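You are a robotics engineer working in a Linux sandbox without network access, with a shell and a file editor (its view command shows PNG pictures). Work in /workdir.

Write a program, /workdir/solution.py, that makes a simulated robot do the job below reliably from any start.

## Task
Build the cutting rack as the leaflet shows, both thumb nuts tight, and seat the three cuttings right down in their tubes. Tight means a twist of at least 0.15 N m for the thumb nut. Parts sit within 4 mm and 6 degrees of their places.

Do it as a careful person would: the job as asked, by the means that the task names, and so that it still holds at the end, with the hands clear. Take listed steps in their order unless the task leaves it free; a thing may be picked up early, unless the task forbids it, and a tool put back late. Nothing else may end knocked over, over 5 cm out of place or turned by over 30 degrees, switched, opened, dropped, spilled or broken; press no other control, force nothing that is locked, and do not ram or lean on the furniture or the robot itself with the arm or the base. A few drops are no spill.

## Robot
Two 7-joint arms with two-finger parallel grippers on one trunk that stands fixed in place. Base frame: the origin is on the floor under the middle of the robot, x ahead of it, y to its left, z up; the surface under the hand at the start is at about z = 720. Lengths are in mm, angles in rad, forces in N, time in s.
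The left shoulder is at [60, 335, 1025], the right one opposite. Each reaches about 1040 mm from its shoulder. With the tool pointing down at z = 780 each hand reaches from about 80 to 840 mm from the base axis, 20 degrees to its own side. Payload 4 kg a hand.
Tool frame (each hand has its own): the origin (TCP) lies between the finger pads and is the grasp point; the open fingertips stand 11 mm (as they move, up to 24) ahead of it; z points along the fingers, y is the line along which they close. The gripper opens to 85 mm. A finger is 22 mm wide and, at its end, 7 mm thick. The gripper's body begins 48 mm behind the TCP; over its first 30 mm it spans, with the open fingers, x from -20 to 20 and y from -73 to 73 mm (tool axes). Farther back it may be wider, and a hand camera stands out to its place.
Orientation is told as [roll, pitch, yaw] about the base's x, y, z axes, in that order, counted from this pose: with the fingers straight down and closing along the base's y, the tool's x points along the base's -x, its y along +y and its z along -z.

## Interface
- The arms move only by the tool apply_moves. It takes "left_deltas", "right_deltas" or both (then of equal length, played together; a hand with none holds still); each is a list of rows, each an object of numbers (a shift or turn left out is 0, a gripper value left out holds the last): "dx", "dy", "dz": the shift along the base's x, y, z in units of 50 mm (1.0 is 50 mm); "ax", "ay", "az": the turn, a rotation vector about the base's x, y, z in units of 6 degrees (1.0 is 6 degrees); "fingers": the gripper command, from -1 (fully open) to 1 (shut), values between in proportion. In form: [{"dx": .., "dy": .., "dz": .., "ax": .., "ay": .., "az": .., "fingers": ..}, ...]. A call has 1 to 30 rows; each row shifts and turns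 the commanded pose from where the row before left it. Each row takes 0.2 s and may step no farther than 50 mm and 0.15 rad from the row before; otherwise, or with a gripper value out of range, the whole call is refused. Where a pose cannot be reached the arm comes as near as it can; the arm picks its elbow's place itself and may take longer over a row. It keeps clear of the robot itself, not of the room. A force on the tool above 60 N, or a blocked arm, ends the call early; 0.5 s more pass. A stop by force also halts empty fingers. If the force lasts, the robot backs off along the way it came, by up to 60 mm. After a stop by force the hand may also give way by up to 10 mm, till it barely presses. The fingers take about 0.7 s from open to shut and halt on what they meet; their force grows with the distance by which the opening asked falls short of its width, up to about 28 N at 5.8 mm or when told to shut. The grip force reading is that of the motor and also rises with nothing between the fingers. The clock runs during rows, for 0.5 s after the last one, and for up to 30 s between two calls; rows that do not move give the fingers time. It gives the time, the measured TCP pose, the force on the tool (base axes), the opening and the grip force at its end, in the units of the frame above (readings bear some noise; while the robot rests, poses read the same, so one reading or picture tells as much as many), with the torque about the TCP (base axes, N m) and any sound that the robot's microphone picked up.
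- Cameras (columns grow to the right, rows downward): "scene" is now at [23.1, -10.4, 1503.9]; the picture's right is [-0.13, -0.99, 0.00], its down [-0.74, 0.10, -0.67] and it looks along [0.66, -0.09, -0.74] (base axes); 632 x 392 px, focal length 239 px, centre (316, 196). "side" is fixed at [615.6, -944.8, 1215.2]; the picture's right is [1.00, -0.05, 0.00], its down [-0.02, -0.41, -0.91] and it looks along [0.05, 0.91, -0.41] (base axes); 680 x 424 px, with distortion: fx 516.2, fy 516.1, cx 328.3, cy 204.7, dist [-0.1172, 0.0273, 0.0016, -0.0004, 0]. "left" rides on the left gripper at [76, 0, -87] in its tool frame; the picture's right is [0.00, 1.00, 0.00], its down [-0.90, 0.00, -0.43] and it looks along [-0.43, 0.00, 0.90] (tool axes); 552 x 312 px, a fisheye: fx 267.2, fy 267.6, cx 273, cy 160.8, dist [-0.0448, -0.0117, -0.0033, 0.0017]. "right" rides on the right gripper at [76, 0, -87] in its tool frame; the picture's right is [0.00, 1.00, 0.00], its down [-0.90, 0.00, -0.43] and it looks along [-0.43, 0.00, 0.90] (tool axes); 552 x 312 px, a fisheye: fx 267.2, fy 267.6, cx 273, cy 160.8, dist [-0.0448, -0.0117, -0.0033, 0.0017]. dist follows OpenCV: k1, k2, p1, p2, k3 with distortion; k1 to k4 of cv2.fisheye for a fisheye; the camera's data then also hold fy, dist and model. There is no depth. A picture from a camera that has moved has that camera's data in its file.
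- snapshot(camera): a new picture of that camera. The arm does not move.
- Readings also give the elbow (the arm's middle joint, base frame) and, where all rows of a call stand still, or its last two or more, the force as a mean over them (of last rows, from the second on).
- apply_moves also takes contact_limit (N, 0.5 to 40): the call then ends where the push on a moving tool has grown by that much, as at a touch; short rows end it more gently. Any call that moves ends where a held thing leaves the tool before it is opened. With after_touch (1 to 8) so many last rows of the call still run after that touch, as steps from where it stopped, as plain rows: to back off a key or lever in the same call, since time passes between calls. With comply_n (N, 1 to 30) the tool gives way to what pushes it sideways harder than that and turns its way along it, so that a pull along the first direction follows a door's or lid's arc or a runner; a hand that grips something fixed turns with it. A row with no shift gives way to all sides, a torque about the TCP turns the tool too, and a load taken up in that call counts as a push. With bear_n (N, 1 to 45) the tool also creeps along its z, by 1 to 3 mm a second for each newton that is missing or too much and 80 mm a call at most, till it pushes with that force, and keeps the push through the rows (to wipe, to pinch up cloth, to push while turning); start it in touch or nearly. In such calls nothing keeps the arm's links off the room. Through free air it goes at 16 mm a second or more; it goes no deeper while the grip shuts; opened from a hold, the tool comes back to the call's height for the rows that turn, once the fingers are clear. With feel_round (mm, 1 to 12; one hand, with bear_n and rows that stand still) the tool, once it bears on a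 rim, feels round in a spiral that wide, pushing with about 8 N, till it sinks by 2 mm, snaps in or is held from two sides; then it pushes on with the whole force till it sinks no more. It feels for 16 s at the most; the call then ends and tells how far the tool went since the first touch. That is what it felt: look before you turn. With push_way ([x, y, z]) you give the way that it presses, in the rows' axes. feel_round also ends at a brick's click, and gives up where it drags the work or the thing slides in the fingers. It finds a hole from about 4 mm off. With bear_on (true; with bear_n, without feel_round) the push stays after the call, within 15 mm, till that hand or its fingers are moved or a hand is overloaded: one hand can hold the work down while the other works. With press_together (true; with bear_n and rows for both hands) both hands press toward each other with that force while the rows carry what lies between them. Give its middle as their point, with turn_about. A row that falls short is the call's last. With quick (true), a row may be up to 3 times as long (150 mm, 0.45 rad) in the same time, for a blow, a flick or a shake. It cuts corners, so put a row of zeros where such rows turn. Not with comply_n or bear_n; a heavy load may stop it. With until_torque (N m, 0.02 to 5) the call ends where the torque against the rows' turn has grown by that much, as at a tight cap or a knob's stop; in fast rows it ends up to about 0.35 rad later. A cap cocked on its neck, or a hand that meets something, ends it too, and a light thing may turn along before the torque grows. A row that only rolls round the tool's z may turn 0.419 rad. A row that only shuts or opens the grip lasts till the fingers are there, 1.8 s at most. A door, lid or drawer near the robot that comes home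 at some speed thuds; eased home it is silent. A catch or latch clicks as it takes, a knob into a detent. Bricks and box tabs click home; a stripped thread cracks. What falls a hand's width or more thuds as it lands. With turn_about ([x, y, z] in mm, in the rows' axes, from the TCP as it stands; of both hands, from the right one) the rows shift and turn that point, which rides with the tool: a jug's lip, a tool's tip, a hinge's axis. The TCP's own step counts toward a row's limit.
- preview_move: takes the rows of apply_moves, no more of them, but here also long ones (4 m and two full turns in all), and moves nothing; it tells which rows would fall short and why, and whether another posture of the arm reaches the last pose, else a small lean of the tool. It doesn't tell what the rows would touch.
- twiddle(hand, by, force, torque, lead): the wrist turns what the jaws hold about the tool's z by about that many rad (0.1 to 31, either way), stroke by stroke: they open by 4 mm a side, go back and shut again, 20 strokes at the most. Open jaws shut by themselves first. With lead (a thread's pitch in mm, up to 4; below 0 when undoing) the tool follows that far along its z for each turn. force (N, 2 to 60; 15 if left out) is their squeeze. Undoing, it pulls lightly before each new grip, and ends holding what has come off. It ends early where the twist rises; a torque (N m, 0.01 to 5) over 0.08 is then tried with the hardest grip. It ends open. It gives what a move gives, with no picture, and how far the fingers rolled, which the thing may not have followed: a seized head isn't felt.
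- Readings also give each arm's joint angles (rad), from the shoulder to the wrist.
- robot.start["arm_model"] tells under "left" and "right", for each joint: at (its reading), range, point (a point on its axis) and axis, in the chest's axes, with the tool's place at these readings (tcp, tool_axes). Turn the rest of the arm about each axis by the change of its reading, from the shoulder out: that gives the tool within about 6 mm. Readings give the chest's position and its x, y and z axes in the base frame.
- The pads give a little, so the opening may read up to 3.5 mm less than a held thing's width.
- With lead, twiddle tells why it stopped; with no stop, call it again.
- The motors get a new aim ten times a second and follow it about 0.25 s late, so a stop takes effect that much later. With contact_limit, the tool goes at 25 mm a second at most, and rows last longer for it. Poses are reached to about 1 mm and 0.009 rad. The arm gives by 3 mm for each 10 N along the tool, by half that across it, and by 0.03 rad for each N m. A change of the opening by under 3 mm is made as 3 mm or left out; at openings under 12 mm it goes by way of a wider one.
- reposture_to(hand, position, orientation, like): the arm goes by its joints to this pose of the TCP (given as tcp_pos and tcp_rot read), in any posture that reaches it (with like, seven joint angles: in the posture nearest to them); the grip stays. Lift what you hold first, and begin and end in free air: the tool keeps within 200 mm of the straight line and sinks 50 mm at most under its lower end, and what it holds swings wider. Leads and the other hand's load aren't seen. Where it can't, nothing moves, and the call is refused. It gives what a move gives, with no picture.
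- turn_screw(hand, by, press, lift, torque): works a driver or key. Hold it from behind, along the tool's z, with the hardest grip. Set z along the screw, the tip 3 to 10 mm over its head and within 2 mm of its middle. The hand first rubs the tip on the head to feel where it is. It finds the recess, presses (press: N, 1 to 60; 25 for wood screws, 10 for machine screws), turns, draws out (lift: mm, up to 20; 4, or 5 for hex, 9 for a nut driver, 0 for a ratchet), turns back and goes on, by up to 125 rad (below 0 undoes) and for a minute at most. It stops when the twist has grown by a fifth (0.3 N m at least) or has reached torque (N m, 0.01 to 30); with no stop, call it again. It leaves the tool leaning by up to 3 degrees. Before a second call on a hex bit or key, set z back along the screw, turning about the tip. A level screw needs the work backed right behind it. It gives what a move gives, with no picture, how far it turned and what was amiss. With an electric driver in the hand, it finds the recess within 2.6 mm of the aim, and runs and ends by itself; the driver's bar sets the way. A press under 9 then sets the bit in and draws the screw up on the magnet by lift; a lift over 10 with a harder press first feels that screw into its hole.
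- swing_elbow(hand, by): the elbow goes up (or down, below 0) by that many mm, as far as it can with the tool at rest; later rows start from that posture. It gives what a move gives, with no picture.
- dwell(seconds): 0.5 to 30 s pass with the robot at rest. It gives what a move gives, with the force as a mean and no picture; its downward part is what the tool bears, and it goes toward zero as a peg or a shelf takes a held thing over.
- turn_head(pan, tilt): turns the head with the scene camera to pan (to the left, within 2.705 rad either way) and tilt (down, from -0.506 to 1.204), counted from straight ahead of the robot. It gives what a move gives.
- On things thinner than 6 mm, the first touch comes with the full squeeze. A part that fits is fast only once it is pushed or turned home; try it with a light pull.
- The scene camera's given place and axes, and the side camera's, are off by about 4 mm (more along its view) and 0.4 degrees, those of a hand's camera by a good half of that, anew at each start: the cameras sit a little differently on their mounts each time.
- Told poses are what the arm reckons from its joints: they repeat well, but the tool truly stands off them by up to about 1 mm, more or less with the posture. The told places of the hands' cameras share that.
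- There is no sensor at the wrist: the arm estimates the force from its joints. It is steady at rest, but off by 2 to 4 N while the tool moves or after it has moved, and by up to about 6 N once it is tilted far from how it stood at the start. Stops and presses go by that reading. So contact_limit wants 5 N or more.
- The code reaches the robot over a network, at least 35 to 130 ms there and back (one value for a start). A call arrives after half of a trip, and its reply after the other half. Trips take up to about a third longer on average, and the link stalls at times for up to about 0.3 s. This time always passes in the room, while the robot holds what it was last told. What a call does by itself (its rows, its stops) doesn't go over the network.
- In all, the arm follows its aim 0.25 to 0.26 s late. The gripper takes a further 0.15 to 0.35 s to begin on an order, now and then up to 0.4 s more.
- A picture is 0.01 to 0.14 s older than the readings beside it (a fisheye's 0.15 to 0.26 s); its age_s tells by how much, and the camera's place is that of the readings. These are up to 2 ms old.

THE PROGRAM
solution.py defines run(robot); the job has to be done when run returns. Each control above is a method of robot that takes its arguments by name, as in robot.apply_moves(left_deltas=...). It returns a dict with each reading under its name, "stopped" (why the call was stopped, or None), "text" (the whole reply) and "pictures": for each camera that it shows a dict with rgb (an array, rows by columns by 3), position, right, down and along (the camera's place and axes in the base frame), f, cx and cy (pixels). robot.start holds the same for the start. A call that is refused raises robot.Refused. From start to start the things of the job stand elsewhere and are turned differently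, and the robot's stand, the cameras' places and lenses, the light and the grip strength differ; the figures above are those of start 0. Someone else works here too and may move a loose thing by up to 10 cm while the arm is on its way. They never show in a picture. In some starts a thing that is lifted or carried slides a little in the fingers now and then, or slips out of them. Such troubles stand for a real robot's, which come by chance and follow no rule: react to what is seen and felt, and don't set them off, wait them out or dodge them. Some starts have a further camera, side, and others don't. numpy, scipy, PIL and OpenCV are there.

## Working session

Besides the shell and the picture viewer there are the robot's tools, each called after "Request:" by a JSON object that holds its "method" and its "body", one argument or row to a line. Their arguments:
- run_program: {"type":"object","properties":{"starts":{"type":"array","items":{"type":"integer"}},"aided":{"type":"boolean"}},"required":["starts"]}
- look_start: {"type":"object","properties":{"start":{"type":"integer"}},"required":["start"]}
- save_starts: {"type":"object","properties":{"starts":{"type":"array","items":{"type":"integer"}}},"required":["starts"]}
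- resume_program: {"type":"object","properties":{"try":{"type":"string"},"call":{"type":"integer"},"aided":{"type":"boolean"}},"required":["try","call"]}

Start 0 reads:
time: 0.0
left_tcp_pos: [435.7, 148.6, 1053.4]
left_tcp_rot: [0.002, 0.0, 0.002]
left_contact_force: [0.0, 0.0, 0.0]
left_torque: [0.0, 0.0, 0.0]
left_gripper_width: 85.2
left_grip_force: 0.0
left_joint angles: [-0.014, 0.33, -0.644, 1.508, 0.202, 1.372, 2.496]
left_elbow: [193.1, 339.1, 1423.9]
right_tcp_pos: [534.8, -327.8, 981.7]
right_tcp_rot: [0.0, -0.002, -0.001]
right_contact_force: [0.0, 0.0, 0.0]
right_torque: [0.0, 0.0, 0.0]
right_gripper_width: 85.2
right_grip_force: 0.1
right_joint angles: [-0.606, 0.686, -1.093, 1.47, 0.613, 1.358, 2.618]
right_elbow: [270.1, -486.0, 1354.1]
chest position: [0.0, 0.1, 1024.7]
chest axes: [[1.0, -0.0004, 0.0], [0.0004, 1.0, 0.0], [0.0, 0.0, 1.0]]
head pan, tilt: [-0.131, 0.836]
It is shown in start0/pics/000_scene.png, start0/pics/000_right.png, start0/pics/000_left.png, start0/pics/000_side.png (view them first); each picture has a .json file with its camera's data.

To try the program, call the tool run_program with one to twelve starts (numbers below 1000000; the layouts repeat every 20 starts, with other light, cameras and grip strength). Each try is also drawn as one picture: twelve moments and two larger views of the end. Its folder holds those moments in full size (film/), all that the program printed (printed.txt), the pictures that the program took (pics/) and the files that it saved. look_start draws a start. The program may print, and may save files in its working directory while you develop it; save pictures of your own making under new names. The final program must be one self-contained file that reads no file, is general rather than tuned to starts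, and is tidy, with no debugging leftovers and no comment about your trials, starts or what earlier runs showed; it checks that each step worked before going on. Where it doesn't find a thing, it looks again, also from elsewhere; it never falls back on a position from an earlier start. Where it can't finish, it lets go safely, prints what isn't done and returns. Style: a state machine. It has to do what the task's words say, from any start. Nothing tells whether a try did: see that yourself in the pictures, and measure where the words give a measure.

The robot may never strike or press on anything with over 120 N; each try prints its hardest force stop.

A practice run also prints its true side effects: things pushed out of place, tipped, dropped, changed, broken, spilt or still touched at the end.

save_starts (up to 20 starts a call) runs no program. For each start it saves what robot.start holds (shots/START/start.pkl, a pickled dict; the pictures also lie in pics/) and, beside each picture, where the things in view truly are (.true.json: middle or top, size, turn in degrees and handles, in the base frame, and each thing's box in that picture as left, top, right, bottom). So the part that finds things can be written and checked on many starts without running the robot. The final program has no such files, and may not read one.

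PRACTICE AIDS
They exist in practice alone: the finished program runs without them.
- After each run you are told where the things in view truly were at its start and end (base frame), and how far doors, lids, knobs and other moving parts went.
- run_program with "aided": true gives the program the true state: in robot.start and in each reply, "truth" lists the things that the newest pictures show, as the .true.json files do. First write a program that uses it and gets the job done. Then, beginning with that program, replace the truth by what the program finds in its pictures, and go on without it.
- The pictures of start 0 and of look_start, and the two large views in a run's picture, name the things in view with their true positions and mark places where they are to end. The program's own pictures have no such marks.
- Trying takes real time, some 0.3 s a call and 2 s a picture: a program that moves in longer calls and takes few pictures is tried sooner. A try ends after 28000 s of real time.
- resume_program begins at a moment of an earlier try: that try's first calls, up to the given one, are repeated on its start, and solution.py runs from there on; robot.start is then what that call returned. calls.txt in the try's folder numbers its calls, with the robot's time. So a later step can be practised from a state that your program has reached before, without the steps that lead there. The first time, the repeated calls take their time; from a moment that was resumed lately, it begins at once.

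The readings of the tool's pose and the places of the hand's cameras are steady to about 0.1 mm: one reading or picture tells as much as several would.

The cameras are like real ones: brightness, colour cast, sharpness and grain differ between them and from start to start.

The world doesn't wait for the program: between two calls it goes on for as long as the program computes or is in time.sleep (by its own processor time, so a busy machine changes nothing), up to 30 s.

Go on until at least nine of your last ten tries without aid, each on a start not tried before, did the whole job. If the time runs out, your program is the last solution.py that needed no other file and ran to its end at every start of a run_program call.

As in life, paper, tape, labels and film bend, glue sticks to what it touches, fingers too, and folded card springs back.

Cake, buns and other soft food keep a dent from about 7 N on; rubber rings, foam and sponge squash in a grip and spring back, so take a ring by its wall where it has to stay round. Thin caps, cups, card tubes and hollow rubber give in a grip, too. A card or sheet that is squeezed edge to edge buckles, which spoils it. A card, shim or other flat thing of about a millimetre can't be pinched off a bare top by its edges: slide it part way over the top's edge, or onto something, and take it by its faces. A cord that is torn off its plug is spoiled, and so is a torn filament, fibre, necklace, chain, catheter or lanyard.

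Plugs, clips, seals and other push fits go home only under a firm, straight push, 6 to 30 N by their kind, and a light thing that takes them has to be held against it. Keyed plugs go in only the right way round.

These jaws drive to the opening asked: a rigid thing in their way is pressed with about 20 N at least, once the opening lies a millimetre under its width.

```bash
cd /workdir; ls -laR . | head -50; cat start0/pics/*.json; nproc; free -g; python3 -V
```

```text
.:
total 16
drwxr-xr-x  4 agent agent 4096 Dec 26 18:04 .
drwxr-xr-x 22 root  root  4096 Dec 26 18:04 ..
drwxr-xr-x  2 agent agent 4096 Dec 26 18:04 pics
drwxr-xr-x  3 agent agent 4096 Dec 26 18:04 start0

./pics:
total 8
drwxr-xr-x 2 agent agent 4096 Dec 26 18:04 .
drwxr-xr-x 4 agent agent 4096 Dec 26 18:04 ..

./start0:
total 12
drwxr-xr-x 3 agent agent 4096 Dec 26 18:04 .
drwxr-xr-x 4 agent agent 4096 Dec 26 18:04 ..
drwxr-xr-x 2 agent agent 4096 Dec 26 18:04 pics

./start0/pics:
total 1544
drwxr-xr-x 2 agent agent   4096 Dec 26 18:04 .
drwxr-xr-x 3 agent agent   4096 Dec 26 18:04 ..
-rw-r--r-- 1 agent agent    270 Jan  1  1970 000_left.json
-rw-r--r-- 1 agent agent 280647 Jan  1  1970 000_left.png
-rw-r--r-- 1 agent agent    273 Jan  1  1970 000_right.json
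-rw-r--r-- 1 agent agent 303847 Jan  1  1970 000_right.png
-rw-r--r-- 1 agent agent    196 Jan  1  1970 000_scene.json
-rw-r--r-- 1 agent agent 449646 Jan  1  1970 000_scene.png
-rw-r--r-- 1 agent agent    276 Jan  1  1970 000_side.json
-rw-r--r-- 1 agent agent 515691 Jan  1  1970 000_side.png
{"position": [359.6, 148.2, 1139.8], "right": [-0.0047, 1.0, 0.0011], "down": [0.9027, 0.0037, 0.4302], "along": [0.4302, 0.003, -0.9027], "f": 267.2, "cx": 273.0, "cy": 160.8, "fy": 267.6, "dist": [-0.0448, -0.0117, -0.0033, 0.0017], "model": "fisheye", "age_s": 0.178}{"position": [459.1, -328.0, 1069.6], "right": [-0.0011, 1.0, -0.0002], "down": [0.9025, 0.0011, 0.4306], "along": [0.4306, 0.0003, -0.9025], "f": 267.2, "cx": 273.0, "cy": 160.8, "fy": 267.6, "dist": [-0.0448, -0.0117, -0.0033, 0.0017], "model": "fisheye", "age_s": 0.217}{"position": [23.1, -10.4, 1503.9], "right": [-0.1303, -0.9915, 0.0], "down": [-0.7355, 0.0967, -0.6706], "along": [0.6649, -0.0874, -0.7418], "f": 238.6, "cx": 316.0, "cy": 196.0, "age_s": 0.109}{"position": [615.6, -944.8, 1215.2], "right": [0.9985, -0.0544, 0.0], "down": [-0.0224, -0.4119, -0.9109], "along": [0.0495, 0.9096, -0.4125], "f": 516.2, "cx": 328.3, "cy": 204.7, "fy": 516.1, "dist": [-0.1172, 0.0273, 0.0016, -0.0004, 0], "model": "radial", "age_s": 0.098}2
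               total        used        free      shared  buff/cache   available
Mem:               3           0           3           0           0           3
Swap:              0           0           0
Python 3.13.15
```

View /workdir/start0/pics/000_scene.png

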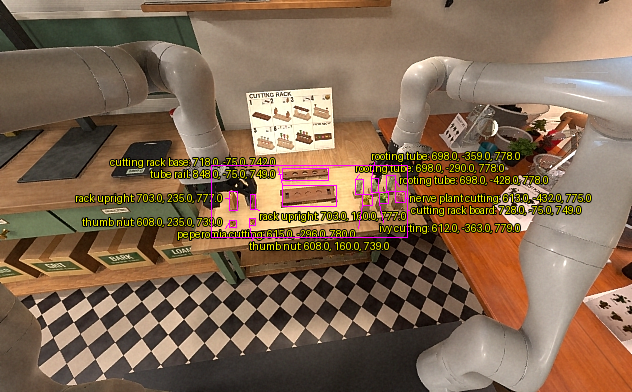

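View /workdir/start0/pics/000_right.png

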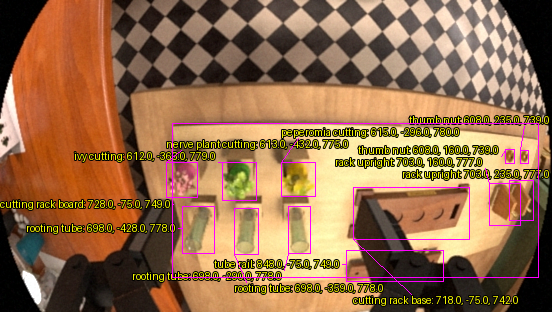

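View /workdir/start0/pics/000_left.png

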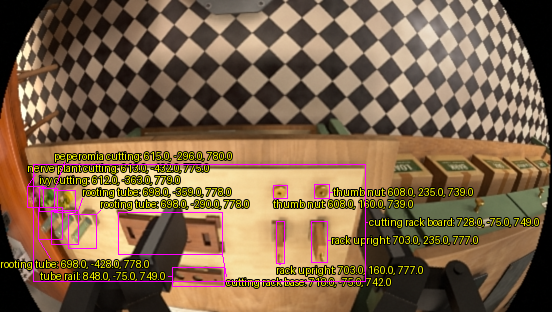

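View /workdir/start0/pics/000_side.png

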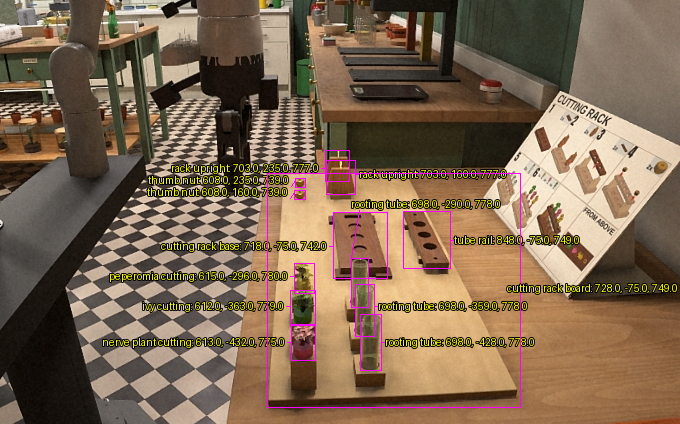

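Request:
{"method": "save_starts", "body": {
  "starts": [0,1,2,3,4,5,6,7,8,9,10,11,12,13,14,15,16,17,18,19]
}}

```text
shots/0: start.pkl, pics/000_scene.true.json, pics/000_right.true.json, pics/000_left.true.json, pics/000_side.true.json
shots/1: start.pkl, pics/000_scene.true.json, pics/000_right.true.json, pics/000_left.true.json, pics/000_side.true.json
shots/2: start.pkl, pics/000_scene.true.json, pics/000_right.true.json, pics/000_left.true.json, pics/000_side.true.json
shots/3: start.pkl, pics/000_scene.true.json, pics/000_right.true.json, pics/000_left.true.json, pics/000_side.true.json
shots/4: start.pkl, pics/000_scene.true.json, pics/000_right.true.json, pics/000_left.true.json, pics/000_side.true.json
shots/5: start.pkl, pics/000_scene.true.json, pics/000_right.true.json, pics/000_left.true.json, pics/000_side.true.json
shots/6: start.pkl, pics/000_scene.true.json, pics/000_right.true.json, pics/000_left.true.json, pics/000_side.true.json
shots/7: start.pkl, pics/000_scene.true.json, pics/000_right.true.json, pics/000_left.true.json, pics/000_side.true.json
shots/8: start.pkl, pics/000_scene.true.json, pics/000_right.true.json, pics/000_left.true.json, pics/000_side.true.json
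shots/9: start.pkl, pics/000_scene.true.json, pics/000_right.true.json, pics/000_left.true.json, pics/000_side.true.json
shots/10: start.pkl, pics/000_scene.true.json, pics/000_right.true.json, pics/000_left.true.json, pics/000_side.true.json
shots/11: start.pkl, pics/000_scene.true.json, pics/000_right.true.json, pics/000_left.true.json, pics/000_side.true.json
shots/12: start.pkl, pics/000_scene.true.json, pics/000_right.true.json, pics/000_left.true.json, pics/000_side.true.json
shots/13: start.pkl, pics/000_scene.true.json, pics/000_right.true.json, pics/000_left.true.json, pics/000_side.true.json
shots/14: start.pkl, pics/000_scene.true.json, pics/000_right.true.json, pics/000_left.true.json, pics/000_side.true.json
shots/15: start.pkl, pics/000_scene.true.json, pics/000_right.true.json, pics/000_left.true.json, pics/000_side.true.json
shots/16: start.pkl, pics/000_scene.true.json, pics/000_right.true.json, pics/000_left.true.json, pics/000_side.true.json
shots/17: start.pkl, pics/000_scene.true.json, pics/000_right.true.json, pics/000_left.true.json, pics/000_side.true.json
shots/18: start.pkl, pics/000_scene.true.json, pics/000_right.true.json, pics/000_left.true.json, pics/000_side.true.json
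shots/19: start.pkl, pics/000_scene.true.json, pics/000_right.true.json, pics/000_left.true.json, pics/000_side.true.json
```

```bash
cd /workdir; ls -R shots/0; for f in shots/0/pics/*.true.json; do echo $f; cat $f; echo; done; python3 -c "
import pickle
d=pickle.load(open('shots/0/start.pkl','rb'))
for k,v in d.items():
    if k=='pictures':
        for c,p in v.items(): print(c,{a:(b if a!='rgb' else b.shape) for a,b in p.items()})
    else: print(k,v)
"; pip list 2>/dev/null; which gcc g++ cc
```

```text
shots/0:
pics
start.pkl

shots/0/pics:
000_left.json
000_left.png
000_left.true.json
000_right.json
000_right.png
000_right.true.json
000_scene.json
000_scene.png
000_scene.true.json
000_side.json
000_side.png
000_side.true.json
shots/0/pics/000_left.true.json
{"time_s": 0.0, "things": [{"name": "rack upright", "centre": [703.0, 235.0, 777.0], "size": [14.0, 64.0, 91.0], "yaw": -90.0, "tilt": 0, "foot_top_z": [732.0, 823.0], "box": [311, 221, 327, 262]}, {"name": "rack upright", "centre": [703.0, 160.0, 777.0], "size": [14.0, 64.0, 91.0], "yaw": -90.0, "tilt": 0, "foot_top_z": [732.0, 823.0], "box": [276, 221, 284, 263]}, {"name": "tube rail", "centre": [848.0, -75.0, 749.0], "size": [212.0, 42.0, 10.0], "yaw": -90.0, "tilt": 0, "foot_top_z": [744.0, 754.0], "box": [172, 267, 224, 286]}, {"name": "rooting tube", "centre": [698.0, -290.0, 778.0], "size": [24.0, 24.0, 92.0], "yaw": -90.0, "tilt": 0, "foot_top_z": [732.0, 824.0], "box": [68, 214, 96, 248]}, {"name": "rooting tube", "centre": [698.0, -359.0, 778.0], "size": [24.0, 24.0, 92.0], "yaw": -90.0, "tilt": 0, "foot_top_z": [732.0, 824.0], "box": [51, 210, 78, 244]}, {"name": "rooting tube", "centre": [698.0, -428.0, 778.0], "size": [24.0, 24.0, 92.0], "yaw": -90.0, "tilt": 0, "foot_top_z": [732.0, 824.0], "box":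 [38, 207, 62, 239]}, {"name": "ivy cutting", "centre": [612.0, -363.0, 779.0], "size": [38.0, 34.0, 91.0], "yaw": -90.0, "tilt": 0, "foot_top_z": [733.0, 824.0], "box": [39, 188, 57, 211]}, {"name": "nerve plant cutting", "centre": [613.0, -432.0, 775.0], "size": [37.0, 31.0, 85.0], "yaw": -90.0, "tilt": 0, "foot_top_z": [733.0, 818.0], "box": [27, 186, 43, 207]}, {"name": "peperomia cutting", "centre": [615.0, -296.0, 780.0], "size": [40.0, 30.0, 94.0], "yaw": -90.0, "tilt": 0, "foot_top_z": [733.0, 827.0], "box": [54, 190, 75, 212]}, {"name": "thumb nut", "centre": [608.0, 235.0, 739.0], "size": [24.0, 24.0, 15.0], "yaw": -90.0, "tilt": 0, "foot_top_z": [732.0, 747.0], "box": [314, 184, 329, 198]}, {"name": "thumb nut", "centre": [608.0, 160.0, 739.0], "size": [24.0, 24.0, 15.0], "yaw": -90.0, "tilt": 0, "foot_top_z": [732.0, 747.0], "box": [273, 185, 287, 198]}, {"name": "cutting rack base", "centre": [718.0, -75.0, 742.0], "size": [224.0, 80.0, 20.0], "yaw": -90.0, "tilt": 0, "foot_top_z": [732.0, 752.0], "box": [118, 212, 222, 254]}, {"name": "cutting rack board", "centre": [728.0, -75.0, 749.0], "size": [780.0, 320.0, 59.0], "yaw": -90.0, "tilt": 0, "foot_top_z": [720.0, 779.0], "box": [33, 164, 365, 281]}]}
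shots/0/pics/000_right.true.json
{"time_s": 0.0, "things": [{"name": "rack upright", "centre": [703.0, 235.0, 777.0], "size": [14.0, 64.0, 91.0], "yaw": -90.0, "tilt": 0, "foot_top_z": [732.0, 823.0], "box": [509, 180, 533, 220]}, {"name": "rack upright", "centre": [703.0, 160.0, 777.0], "size": [14.0, 64.0, 91.0], "yaw": -90.0, "tilt": 0, "foot_top_z": [732.0, 823.0], "box": [489, 183, 520, 225]}, {"name": "tube rail", "centre": [848.0, -75.0, 749.0], "size": [212.0, 42.0, 10.0], "yaw": -90.0, "tilt": 0, "foot_top_z": [744.0, 754.0], "box": [346, 250, 443, 281]}, {"name": "rooting tube", "centre": [698.0, -290.0, 778.0], "size": [24.0, 24.0, 92.0], "yaw": -90.0, "tilt": 0, "foot_top_z": [732.0, 824.0], "box": [288, 206, 310, 253]}, {"name": "rooting tube", "centre": [698.0, -359.0, 778.0], "size": [24.0, 24.0, 92.0], "yaw": -90.0, "tilt": 0, "foot_top_z": [732.0, 824.0], "box": [234, 208, 258, 254]}, {"name": "rooting tube", "centre": [698.0, -428.0, 778.0], "size": [24.0, 24.0, 92.0], "yaw": -90.0, "tilt": 0, "foot_top_z": [732.0, 824.0], "box": [182, 206, 214, 253]}, {"name": "ivy cutting", "centre": [612.0, -363.0, 779.0], "size": [38.0, 34.0, 91.0], "yaw": -90.0, "tilt": 0, "foot_top_z": [733.0, 824.0], "box": [222, 162, 256, 200]}, {"name": "nerve plant cutting", "centre": [613.0, -432.0, 775.0], "size": [37.0, 31.0, 85.0], "yaw": -90.0, "tilt": 0, "foot_top_z": [733.0, 818.0], "box": [166, 162, 197, 197]}, {"name": "peperomia cutting", "centre": [615.0, -296.0, 780.0], "size": [40.0, 30.0, 94.0], "yaw": -90.0, "tilt": 0, "foot_top_z": [733.0, 827.0], "box": [281, 162, 315, 196]}, {"name": "thumb nut", "centre": [608.0, 235.0, 739.0], "size": [24.0, 24.0, 15.0], "yaw": -90.0, "tilt": 0, "foot_top_z": [732.0, 747.0], "box": [520, 150, 528, 163]}, {"name": "thumb nut",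 "centre": [608.0, 160.0, 739.0], "size": [24.0, 24.0, 15.0], "yaw": -90.0, "tilt": 0, "foot_top_z": [732.0, 747.0], "box": [505, 149, 514, 163]}, {"name": "cutting rack base", "centre": [718.0, -75.0, 742.0], "size": [224.0, 80.0, 20.0], "yaw": -90.0, "tilt": 0, "foot_top_z": [732.0, 752.0], "box": [353, 187, 469, 239]}, {"name": "cutting rack board", "centre": [728.0, -75.0, 749.0], "size": [780.0, 320.0, 59.0], "yaw": -90.0, "tilt": 0, "foot_top_z": [720.0, 779.0], "box": [172, 123, 538, 277]}]}
shots/0/pics/000_scene.true.json
{"time_s": 0.0, "things": [{"name": "rack upright", "centre": [703.0, 235.0, 777.0], "size": [14.0, 64.0, 91.0], "yaw": -90.0, "tilt": 0, "foot_top_z": [732.0, 823.0], "box": [229, 191, 237, 210]}, {"name": "rack upright", "centre": [703.0, 160.0, 777.0], "size": [14.0, 64.0, 91.0], "yaw": -90.0, "tilt": 0, "foot_top_z": [732.0, 823.0], "box": [250, 194, 255, 209]}, {"name": "tube rail", "centre": [848.0, -75.0, 749.0], "size": [212.0, 42.0, 10.0], "yaw": -90.0, "tilt": 0, "foot_top_z": [744.0, 754.0], "box": [282, 168, 328, 180]}, {"name": "rooting tube", "centre": [698.0, -290.0, 778.0], "size": [24.0, 24.0, 92.0], "yaw": -90.0, "tilt": 0, "foot_top_z": [732.0, 824.0], "box": [355, 179, 363, 194]}, {"name": "rooting tube", "centre": [698.0, -359.0, 778.0], "size": [24.0, 24.0, 92.0], "yaw": -90.0, "tilt": 0, "foot_top_z": [732.0, 824.0], "box": [371, 178, 378, 192]}, {"name": "rooting tube", "centre": [698.0, -428.0, 778.0], "size": [24.0, 24.0, 92.0], "yaw": -90.0, "tilt": 0, "foot_top_z": [732.0, 824.0], "box": [386, 175, 395, 191]}, {"name": "ivy cutting", "centre": [612.0, -363.0, 779.0], "size": [38.0, 34.0, 91.0], "yaw": -90.0, "tilt": 0, "foot_top_z": [733.0, 824.0], "box": [379, 192, 388, 203]}, {"name": "nerve plant cutting", "centre":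 [613.0, -432.0, 775.0], "size": [37.0, 31.0, 85.0], "yaw": -90.0, "tilt": 0, "foot_top_z": [733.0, 818.0], "box": [395, 191, 405, 202]}, {"name": "peperomia cutting", "centre": [615.0, -296.0, 780.0], "size": [40.0, 30.0, 94.0], "yaw": -90.0, "tilt": 0, "foot_top_z": [733.0, 827.0], "box": [362, 194, 372, 205]}, {"name": "thumb nut", "centre": [608.0, 235.0, 739.0], "size": [24.0, 24.0, 15.0], "yaw": -90.0, "tilt": 0, "foot_top_z": [732.0, 747.0], "box": [229, 220, 236, 227]}, {"name": "thumb nut", "centre": [608.0, 160.0, 739.0], "size": [24.0, 24.0, 15.0], "yaw": -90.0, "tilt": 0, "foot_top_z": [732.0, 747.0], "box": [249, 218, 255, 225]}, {"name": "cutting rack base", "centre": [718.0, -75.0, 742.0], "size": [224.0, 80.0, 20.0], "yaw": -90.0, "tilt": 0, "foot_top_z": [732.0, 752.0], "box": [282, 185, 336, 206]}, {"name": "cutting rack board", "centre": [728.0, -75.0, 749.0], "size": [780.0, 320.0, 59.0], "yaw": -90.0, "tilt": 0, "foot_top_z": [720.0, 779.0], "box": [211, 165, 407, 237]}]}
shots/0/pics/000_side.true.json
{"time_s": 0.0, "things": [{"name": "rack upright", "centre": [703.0, 235.0, 777.0], "size": [14.0, 64.0, 91.0], "yaw": -90.0, "tilt": 0, "foot_top_z": [732.0, 823.0], "box": [325, 150, 349, 181]}, {"name": "rack upright", "centre": [703.0, 160.0, 777.0], "size": [14.0, 64.0, 91.0], "yaw": -90.0, "tilt": 0, "foot_top_z": [732.0, 823.0], "box": [326, 160, 355, 194]}, {"name": "tube rail", "centre": [848.0, -75.0, 749.0], "size": [212.0, 42.0, 10.0], "yaw": -90.0, "tilt": 0, "foot_top_z": [744.0, 754.0], "box": [403, 211, 450, 268]}, {"name": "rooting tube", "centre": [698.0, -290.0, 778.0], "size": [24.0, 24.0, 92.0], "yaw": -90.0, "tilt": 0, "foot_top_z": [732.0, 824.0], "box": [351, 258, 368, 307]}, {"name": "rooting tube", "centre": [698.0, -359.0,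 778.0], "size": [24.0, 24.0, 92.0], "yaw": -90.0, "tilt": 0, "foot_top_z": [732.0, 824.0], "box": [355, 284, 374, 336]}, {"name": "rooting tube", "centre": [698.0, -428.0, 778.0], "size": [24.0, 24.0, 92.0], "yaw": -90.0, "tilt": 0, "foot_top_z": [732.0, 824.0], "box": [360, 314, 381, 370]}, {"name": "ivy cutting", "centre": [612.0, -363.0, 779.0], "size": [38.0, 34.0, 91.0], "yaw": -90.0, "tilt": 0, "foot_top_z": [733.0, 824.0], "box": [290, 290, 315, 325]}, {"name": "nerve plant cutting", "centre": [613.0, -432.0, 775.0], "size": [37.0, 31.0, 85.0], "yaw": -90.0, "tilt": 0, "foot_top_z": [733.0, 818.0], "box": [291, 324, 315, 360]}, {"name": "peperomia cutting", "centre": [615.0, -296.0, 780.0], "size": [40.0, 30.0, 94.0], "yaw": -90.0, "tilt": 0, "foot_top_z": [733.0, 827.0], "box": [294, 263, 314, 293]}, {"name": "thumb nut", "centre": [608.0, 235.0, 739.0], "size": [24.0, 24.0, 15.0], "yaw": -90.0, "tilt": 0, "foot_top_z": [732.0, 747.0], "box": [295, 178, 305, 187]}, {"name": "thumb nut", "centre": [608.0, 160.0, 739.0], "size": [24.0, 24.0, 15.0], "yaw": -90.0, "tilt": 0, "foot_top_z": [732.0, 747.0], "box": [294, 190, 305, 199]}, {"name": "cutting rack base", "centre": [718.0, -75.0, 742.0], "size": [224.0, 80.0, 20.0], "yaw": -90.0, "tilt": 0, "foot_top_z": [732.0, 752.0], "box": [333, 212, 387, 278]}, {"name": "cutting rack board", "centre": [728.0, -75.0, 749.0], "size": [780.0, 320.0, 59.0], "yaw": -90.0, "tilt": 0, "foot_top_z": [720.0, 779.0], "box": [267, 173, 520, 407]}]}
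stopped None
text time: 0.0
left_tcp_pos: [435.7, 148.6, 1053.4]
left_tcp_rot: [0.002, 0.0, 0.002]
left_contact_force: [0.0, 0.0, 0.0]
left_torque: [0.0, 0.0, 0.0]
left_gripper_width: 85.2
left_grip_force: 0.0
left_joint angles: [-0.014, 0.33, -0.644, 1.508, 0.202, 1.372, 2.496]
left_elbow: [193.1, 339.1, 1423.9]
right_tcp_pos: [534.8, -327.8, 981.7]
right_tcp_rot: [0.0, -0.002, -0.001]
right_contact_force: [0.0, 0.0, 0.0]
right_torque: [0.0, 0.0, 0.0]
right_gripper_width: 85.2
right_grip_force: 0.1
right_joint angles: [-0.606, 0.686, -1.093, 1.47, 0.613, 1.358, 2.618]
right_elbow: [270.1, -486.0, 1354.1]
chest position: [0.0, 0.1, 1024.7]
chest axes: [[1.0, -0.0004, 0.0], [0.0004, 1.0, 0.0], [0.0, 0.0, 1.0]]
head pan, tilt: [-0.131, 0.836]
time 0.0
left_tcp_pos [435.7, 148.6, 1053.4]
left_tcp_rot [0.002, 0.0, 0.002]
left_contact_force [0.0, 0.0, 0.0]
left_torque [0.0, 0.0, 0.0]
left_gripper_width 85.2
left_grip_force 0.0
left_joint angles [-0.014, 0.33, -0.644, 1.508, 0.202, 1.372, 2.496]
left_elbow [193.1, 339.1, 1423.9]
right_tcp_pos [534.8, -327.8, 981.7]
right_tcp_rot [0.0, -0.002, -0.001]
right_contact_force [0.0, 0.0, 0.0]
right_torque [0.0, 0.0, 0.0]
right_gripper_width 85.2
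right_grip_force 0.1
right_joint angles [-0.606, 0.686, -1.093, 1.47, 0.613, 1.358, 2.618]
right_elbow [270.1, -486.0, 1354.1]
chest position [0.0, 0.1, 1024.7]
chest axes [[1.0, -0.0004, 0.0], [0.0004, 1.0, 0.0], [0.0, 0.0, 1.0]]
head pan, tilt [-0.131, 0.836]
scene {'position': array([  23.1,  -10.4, 1503.9]), 'right': array([-0.1303, -0.9915,  0.    ]), 'down': array([-0.7355,  0.0967, -0.6706]), 'along': array([ 0.6649, -0.0874, -0.7418]), 'f': 238.6, 'cx': 316.0, 'cy': 196.0, 'age_s': 0.109, 'rgb': (392, 632, 3)}
right {'position': array([ 459.1, -328. , 1069.6]), 'right': array([-1.1e-03,  1.0e+00, -2.0e-04]), 'down': array([0.9025, 0.0011, 0.4306]), 'along': array([ 4.306e-01,  3.000e-04, -9.025e-01]), 'f': 267.2, 'cx': 273.0, 'cy': 160.8, 'fy': 267.6, 'dist': array([-0.0448, -0.0117, -0.0033,  0.0017]), 'model': 'fisheye', 'age_s': 0.217, 'rgb': (312, 552, 3)}
left {'position': array([ 359.6,  148.2, 1139.8]), 'right': array([-0.0047,  1.    ,  0.0011]), 'down': array([0.9027, 0.0037, 0.4302]), 'along': array([ 0.4302,  0.003 , -0.9027]), 'f': 267.2, 'cx': 273.0, 'cy': 160.8, 'fy': 267.6, 'dist': array([-0.0448, -0.0117, -0.0033,  0.0017]), 'model': 'fisheye', 'age_s': 0.178, 'rgb': (312, 552, 3)}
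side {'position': array([ 615.6, -944.8, 1215.2]), 'right': array([ 0.9985, -0.0544,  0.    ]), 'down': array([-0.0224, -0.4119, -0.9109]), 'along': array([ 0.0495,  0.9096, -0.4125]), 'f': 516.2, 'cx': 328.3, 'cy': 204.7, 'fy': 516.1, 'dist': array([-0.1172,  0.0273,  0.0016, -0.0004,  0.    ]), 'model': 'radial', 'age_s': 0.098, 'rgb': (424, 680, 3)}
arm_model {'left': {'at': [-0.01466, 0.33022, -0.64438, 1.50727, 0.20159, 1.37113, 2.49495], 'range': [[-3.05433, 3.05433], [-2.19911, 2.19911], [-3.05433, 3.05433], [0.03491, 2.53073], [-3.05433, 3.05433], [-2.04204, 2.04204], [-3.05433, 3.05433]], 'point': [[60.0, 330.0, -128.4], [59.9, 335.4, 0.0], [128.0, 342.8, 199.0], [192.7, 338.6, 399.3], [352.6, 210.9, 359.1], [435.5, 148.5, 338.1], [435.5, 148.6, 170.6]], 'axis': [[0.0, 0.0, -1.0], [-0.0147, 0.9999, 0.0], [0.3242, 0.0048, 0.946], [0.5564, 0.8078, -0.1948], [0.7841, -0.588, -0.1987], [0.6002, 0.7998, 0.0016], [0.0007, 0.0014, -1.0]], 'slides': [False, False, False, False, False, False, False], 'tcp': [435.6, 148.8, 28.6], 'tool_axes': [[-1.0, -0.0029, -0.0007], [-0.0029, 1.0, 0.0014], [0.0007, 0.0014, -1.0]]}, 'right': {'at': [-0.60493, 0.68574, -1.09293, 1.46869, 0.61331, 1.35734, 2.61764], 'range': [[-3.05433, 3.05433], [-2.19911, 2.19911], [-3.05433, 3.05433], [0.03491, 2.53073], [-3.05433, 3.05433], [-2.04204, 2.04204], [-3.05433, 3.05433]], 'point': [[60.0, -330.0, -128.4], [56.9, -334.4, 0.0], [162.9, -415.4, 162.8], [270.5, -486.3, 329.2], [445.1, -379.6, 288.9], [534.7, -327.7, 266.5], [534.8, -327.5, 99.1]], 'axis': [[0.0, 0.0, 1.0], [0.5687, 0.8226, 0.0], [-0.5208, 0.3601, -0.774], [-0.3037, 0.7692, 0.5622], [-0.8467, -0.4885, 0.2109], [-0.4998, 0.8661, -0.0005], [-0.0011, -0.0001, 1.0]], 'slides': [False, False, False, False, False, False, False], 'tcp':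 [534.9, -327.5, -43.0], 'tool_axes': [[-1.0, 0.0006, -0.0011], [0.0006, 1.0, 0.0001], [0.0011, 0.0001, -1.0]]}}which: no gcc in (/usr/local/sbin:/usr/local/bin:/usr/sbin:/usr/bin:/sbin:/bin)
which: no g++ in (/usr/local/sbin:/usr/local/bin:/usr/sbin:/usr/bin:/sbin:/bin)
which: no cc in (/usr/local/sbin:/usr/local/bin:/usr/sbin:/usr/bin:/sbin:/bin)
```

```bash
cd /workdir; python3 -c "
import json,glob,pickle
for s in range(20):
    T={}
    for f in glob.glob(f'shots/{s}/pics/*.true.json'):
        for t in json.load(open(f))['things']:
            T[(t['name'],tuple(t['centre']))]=t
    d=pickle.load(open(f'shots/{s}/start.pkl','rb'))
    print('start',s,[k for k in d if k in('scene','side','left','right')],d['left_tcp_pos'],d['right_tcp_pos'],d['head pan, tilt'],d['chest position'])
    for k,t in sorted(T.items()):
        print('   ',t['name'],t['centre'],t['size'],t['yaw'],t['tilt'],t['foot_top_z'], {a:b for a,b in t.items() if a not in('name','centre','size','yaw','tilt','foot_top_z','box')} or '')
" | head -150; python3 -c "import cv2,scipy,numpy,PIL;print(cv2.__version__,scipy.__version__,numpy.__version__,PIL.__version__)"; python3 -c "import matplotlib"; python3 -c "import torch"; python3 -c "import sklearn"; python3 -c "import numba"
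```

```text
start 0 [] [435.7, 148.6, 1053.4] [534.8, -327.8, 981.7] [-0.131, 0.836] [0.0, 0.1, 1024.7]
    cutting rack base [718.0, -75.0, 742.0] [224.0, 80.0, 20.0] -90.0 0 [732.0, 752.0] 
    cutting rack board [728.0, -75.0, 749.0] [780.0, 320.0, 59.0] -90.0 0 [720.0, 779.0] 
    ivy cutting [612.0, -363.0, 779.0] [38.0, 34.0, 91.0] -90.0 0 [733.0, 824.0] 
    nerve plant cutting [613.0, -432.0, 775.0] [37.0, 31.0, 85.0] -90.0 0 [733.0, 818.0] 
    peperomia cutting [615.0, -296.0, 780.0] [40.0, 30.0, 94.0] -90.0 0 [733.0, 827.0] 
    rack upright [703.0, 160.0, 777.0] [14.0, 64.0, 91.0] -90.0 0 [732.0, 823.0] 
    rack upright [703.0, 235.0, 777.0] [14.0, 64.0, 91.0] -90.0 0 [732.0, 823.0] 
    rooting tube [698.0, -428.0, 778.0] [24.0, 24.0, 92.0] -90.0 0 [732.0, 824.0] 
    rooting tube [698.0, -359.0, 778.0] [24.0, 24.0, 92.0] -90.0 0 [732.0, 824.0] 
    rooting tube [698.0, -290.0, 778.0] [24.0, 24.0, 92.0] -90.0 0 [732.0, 824.0] 
    thumb nut [608.0, 160.0, 739.0] [24.0, 24.0, 15.0] -90.0 0 [732.0, 747.0] 
    thumb nut [608.0, 235.0, 739.0] [24.0, 24.0, 15.0] -90.0 0 [732.0, 747.0] 
    tube rail [848.0, -75.0, 749.0] [212.0, 42.0, 10.0] -90.0 0 [744.0, 754.0] 
start 1 [] [516.5, 170.4, 1026.3] [463.1, -284.6, 1021.8] [-0.148, 0.85] [-0.2, -0.0, 1025.0]
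    cutting rack base [718.0, -75.0, 742.0] [224.0, 80.0, 20.0] -90.0 0 [732.0, 752.0] 
    cutting rack board [728.0, -75.0, 749.0] [780.0, 320.0, 59.0] -90.0 0 [720.0, 779.0] 
    ivy cutting [612.0, -363.0, 779.0] [38.0, 34.0, 91.0] -90.0 0 [733.0, 824.0] 
    nerve plant cutting [613.0, -432.0, 775.0] [37.0, 31.0, 85.0] -90.0 0 [733.0, 818.0] 
    peperomia cutting [615.0, -296.0, 780.0] [40.0, 30.0, 94.0] -90.0 0 [733.0, 827.0] 
    rack upright [703.0, 160.0, 777.0] [14.0, 64.0, 91.0] -90.0 0 [732.0, 823.0] 
    rack upright [703.0, 235.0, 777.0] [14.0, 64.0, 91.0] -90.0 0 [732.0, 823.0] 
    rooting tube [698.0, -428.0, 778.0] [24.0, 24.0, 92.0] -90.0 0 [732.0, 824.0] 
    rooting tube [698.0, -359.0, 778.0] [24.0, 24.0, 92.0] -90.0 0 [732.0, 824.0] 
    rooting tube [698.0, -290.0, 778.0] [24.0, 24.0, 92.0] -90.0 0 [732.0, 824.0] 
    thumb nut [608.0, 160.0, 739.0] [24.0, 24.0, 15.0] -90.0 0 [732.0, 747.0] 
    thumb nut [608.0, 235.0, 739.0] [24.0, 24.0, 15.0] -90.0 0 [732.0, 747.0] 
    tube rail [848.0, -75.0, 749.0] [212.0, 42.0, 10.0] -90.0 0 [744.0, 754.0] 
start 2 [] [453.8, 72.7, 1025.8] [449.7, -304.9, 1040.8] [0.026, 0.656] [-0.0, 0.1, 1024.8]
    cutting rack base [718.0, -75.0, 742.0] [224.0, 80.0, 20.0] -90.0 0 [732.0, 752.0] 
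    cutting rack board [728.0, -75.0, 749.0] [780.0, 320.0, 59.0] -90.0 0 [720.0, 779.0] 
    ivy cutting [612.0, -363.0, 779.0] [38.0, 34.0, 91.0] -90.0 0 [733.0, 824.0] 
    nerve plant cutting [613.0, -432.0, 775.0] [37.0, 31.0, 85.0] -90.0 0 [733.0, 818.0] 
    peperomia cutting [615.0, -296.0, 780.0] [40.0, 30.0, 94.0] -90.0 0 [733.0, 827.0] 
    rack upright [703.0, 160.0, 777.0] [14.0, 64.0, 91.0] -90.0 0 [732.0, 823.0] 
    rack upright [703.0, 235.0, 777.0] [14.0, 64.0, 91.0] -90.0 0 [732.0, 823.0] 
    rooting tube [698.0, -428.0, 778.0] [24.0, 24.0, 92.0] -90.0 0 [732.0, 824.0] 
    rooting tube [698.0, -359.0, 778.0] [24.0, 24.0, 92.0] -90.0 0 [732.0, 824.0] 
    rooting tube [698.0, -290.0, 778.0] [24.0, 24.0, 92.0] -90.0 0 [732.0, 824.0] 
    thumb nut [608.0, 160.0, 739.0] [24.0, 24.0, 15.0] -90.0 0 [732.0, 747.0] 
    thumb nut [608.0, 235.0, 739.0] [24.0, 24.0, 15.0] -90.0 0 [732.0, 747.0] 
    tube rail [848.0, -75.0, 749.0] [212.0, 42.0, 10.0] -90.0 0 [744.0, 754.0] 
start 3 [] [532.4, 111.1, 1015.4] [455.5, -296.8, 1023.7] [-0.129, 0.845] [-0.0, -0.2, 1024.8]
    cutting rack base [718.0, -75.0, 742.0] [224.0, 80.0, 20.0] -90.0 0 [732.0, 752.0] 
    cutting rack board [728.0, -75.0, 749.0] [780.0, 320.0, 59.0] -90.0 0 [720.0, 779.0] 
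    ivy cutting [612.0, -363.0, 779.0] [38.0, 34.0, 91.0] -90.0 0 [733.0, 824.0] 
    nerve plant cutting [613.0, -432.0, 775.0] [37.0, 31.0, 85.0] -90.0 0 [733.0, 818.0] 
    peperomia cutting [615.0, -296.0, 780.0] [40.0, 30.0, 94.0] -90.0 0 [733.0, 827.0] 
    rack upright [703.0, 160.0, 777.0] [14.0, 64.0, 91.0] -90.0 0 [732.0, 823.0] 
    rack upright [703.0, 235.0, 777.0] [14.0, 64.0, 91.0] -90.0 0 [732.0, 823.0] 
    rooting tube [698.0, -428.0, 778.0] [24.0, 24.0, 92.0] -90.0 0 [732.0, 824.0] 
    rooting tube [698.0, -359.0, 778.0] [24.0, 24.0, 92.0] -90.0 0 [732.0, 824.0] 
    rooting tube [698.0, -290.0, 778.0] [24.0, 24.0, 92.0] -90.0 0 [732.0, 824.0] 
    thumb nut [608.0, 160.0, 739.0] [24.0, 24.0, 15.0] -90.0 0 [732.0, 747.0] 
    thumb nut [608.0, 235.0, 739.0] [24.0, 24.0, 15.0] -90.0 0 [732.0, 747.0] 
    tube rail [848.0, -75.0, 749.0] [212.0, 42.0, 10.0] -90.0 0 [744.0, 754.0] 
start 4 [] [437.4, 142.2, 1066.7] [568.1, -354.8, 979.7] [-0.152, 0.812] [-0.1, 0.2, 1024.9]
    cutting rack base [718.0, -75.0, 742.0] [224.0, 80.0, 20.0] -90.0 0 [732.0, 752.0] 
    cutting rack board [728.0, -75.0, 749.0] [780.0, 320.0, 59.0] -90.0 0 [720.0, 779.0] 
    ivy cutting [612.0, -363.0, 779.0] [38.0, 34.0, 91.0] -90.0 0 [733.0, 824.0] 
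    nerve plant cutting [613.0, -432.0, 775.0] [37.0, 31.0, 85.0] -90.0 0 [733.0, 818.0] 
    peperomia cutting [615.0, -296.0, 780.0] [40.0, 30.0, 94.0] -90.0 0 [733.0, 827.0] 
    rack upright [703.0, 160.0, 777.0] [14.0, 64.0, 91.0] -90.0 0 [732.0, 823.0] 
    rack upright [703.0, 235.0, 777.0] [14.0, 64.0, 91.0] -90.0 0 [732.0, 823.0] 
    rooting tube [698.0, -428.0, 778.0] [24.0, 24.0, 92.0] -90.0 0 [732.0, 824.0] 
    rooting tube [698.0, -359.0, 778.0] [24.0, 24.0, 92.0] -90.0 0 [732.0, 824.0] 
    rooting tube [698.0, -290.0, 778.0] [24.0, 24.0, 92.0] -90.0 0 [732.0, 824.0] 
    thumb nut [608.0, 160.0, 739.0] [24.0, 24.0, 15.0] -90.0 0 [732.0, 747.0] 
    thumb nut [608.0, 235.0, 739.0] [24.0, 24.0, 15.0] -90.0 0 [732.0, 747.0] 
    tube rail [848.0, -75.0, 749.0] [212.0, 42.0, 10.0] -90.0 0 [744.0, 754.0] 
start 5 [] [433.6, 153.0, 1076.6] [472.1, -345.9, 1009.0] [-0.126, 0.845] [-0.1, -0.0, 1024.7]
    ivy cutting [612.0, -363.0, 779.0] [38.0, 34.0, 91.0] -90.0 0 [733.0, 824.0] 
    nerve plant cutting [613.0, -432.0, 775.0] [37.0, 31.0, 85.0] -90.0 0 [733.0, 818.0] 
    peperomia cutting [615.0, -296.0, 780.0] [40.0, 30.0, 94.0] -90.0 0 [733.0, 827.0] 
    rack upright [703.0, 160.0, 777.0] [14.0, 64.0, 91.0] -90.0 0 [732.0, 823.0] 
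    rack upright [703.0, 235.0, 777.0] [14.0, 64.0, 91.0] -90.0 0 [732.0, 823.0] 
    rooting tube [698.0, -428.0, 778.0] [24.0, 24.0, 92.0] -90.0 0 [732.0, 824.0] 
    rooting tube [698.0, -359.0, 778.0] [24.0, 24.0, 92.0] -90.0 0 [732.0, 824.0] 
    rooting tube [698.0, -290.0, 778.0] [24.0, 24.0, 92.0] -90.0 0 [732.0, 824.0] 
    thumb nut [608.0, 160.0, 739.0] [24.0, 24.0, 15.0] -90.0 0 [732.0, 747.0] 
    thumb nut [608.0, 235.0, 739.0] [24.0, 24.0, 15.0] -90.0 0 [732.0, 747.0] 
    tube rail [848.0, -75.0, 749.0] [212.0, 42.0, 10.0] -90.0 0 [744.0, 754.0] 
start 6 [] [536.2, 86.9, 1012.4] [468.2, -275.4, 1058.5] [-0.115, 0.838] [-0.1, 0.1, 1024.8]
    cutting rack base [718.0, -75.0, 742.0] [224.0, 80.0, 20.0] -90.0 0 [732.0, 752.0] 
    cutting rack board [728.0, -75.0, 749.0] [780.0, 320.0, 59.0] -90.0 0 [720.0, 779.0] 
    ivy cutting [612.0, -363.0, 779.0] [38.0, 34.0, 91.0] -90.0 0 [733.0, 824.0] 
    nerve plant cutting [613.0, -432.0, 775.0] [37.0, 31.0, 85.0] -90.0 0 [733.0, 818.0] 
    peperomia cutting [615.0, -296.0, 780.0] [40.0, 30.0, 94.0] -90.0 0 [733.0, 827.0] 
    rack upright [703.0, 160.0, 777.0] [14.0, 64.0, 91.0] -90.0 0 [732.0, 823.0] 
    rack upright [703.0, 235.0, 777.0] [14.0, 64.0, 91.0] -90.0 0 [732.0, 823.0] 
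    rooting tube [698.0, -428.0, 778.0] [24.0, 24.0, 92.0] -90.0 0 [732.0, 824.0] 
    rooting tube [698.0, -359.0, 778.0] [24.0, 24.0, 92.0] -90.0 0 [732.0, 824.0] 
    rooting tube [698.0, -290.0, 778.0] [24.0, 24.0, 92.0] -90.0 0 [732.0, 824.0] 
    thumb nut [608.0, 160.0, 739.0] [24.0, 24.0, 15.0] -90.0 0 [732.0, 747.0] 
    thumb nut [608.0, 235.0, 739.0] [24.0, 24.0, 15.0] -90.0 0 [732.0, 747.0] 
    tube rail [848.0, -75.0, 749.0] [212.0, 42.0, 10.0] -90.0 0 [744.0, 754.0] 
start 7 [] [434.1, 150.3, 1060.5] [346.5, -706.1, 1002.3] [-0.176, 0.927] [0.1, 0.1, 1024.7]
4.12.0 1.16.1 2.3.5 12.3.0Traceback (most recent call last):
  File "<string>", line 11, in <module>
    print('   ',t['name'],t['centre'],t['size'],t['yaw'],t['tilt'],t['foot_top_z'], {a:b for a,b in t.items() if a not in('name','centre','size','yaw','tilt','foot_top_z','box')} or '')
                                      ~^^^^^^^^
KeyError: 'size'
Traceback (most recent call last):
  File "<string>", line 1, in <module>
    import matplotlib
ModuleNotFoundError: No module named 'matplotlib'
Traceback (most recent call last):
  File "<string>", line 1, in <module>
    import torch
ModuleNotFoundError: No module named 'torch'
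Traceback (most recent call last):
  File "<string>", line 1, in <module>
    import sklearn
ModuleNotFoundError: No module named 'sklearn'
Traceback (most recent call last):
  File "<string>", line 1, in <module>
    import numba
ModuleNotFoundError: No module named 'numba'
```

```bash
cd /workdir; mkdir -p v; python3 -c "
from PIL import Image
ims=[Image.open(f'shots/{s}/pics/000_scene.png') for s in range(20)]
for k in range(2):
    W=Image.new('RGB',(632*3,392*4))
    for i,im in enumerate(ims[k*10:k*10+10]): W.paste(im,((i%3)*632,(i//3)*392))
    W.save(f'v/scenes{k}.png')
im=Image.open('shots/0/pics/000_side.png').crop((250,80,680,424)).resize((430*4,344*4),Image.LANCZOS); im.save('v/side0.png')
"
```

```text
(no output)
```

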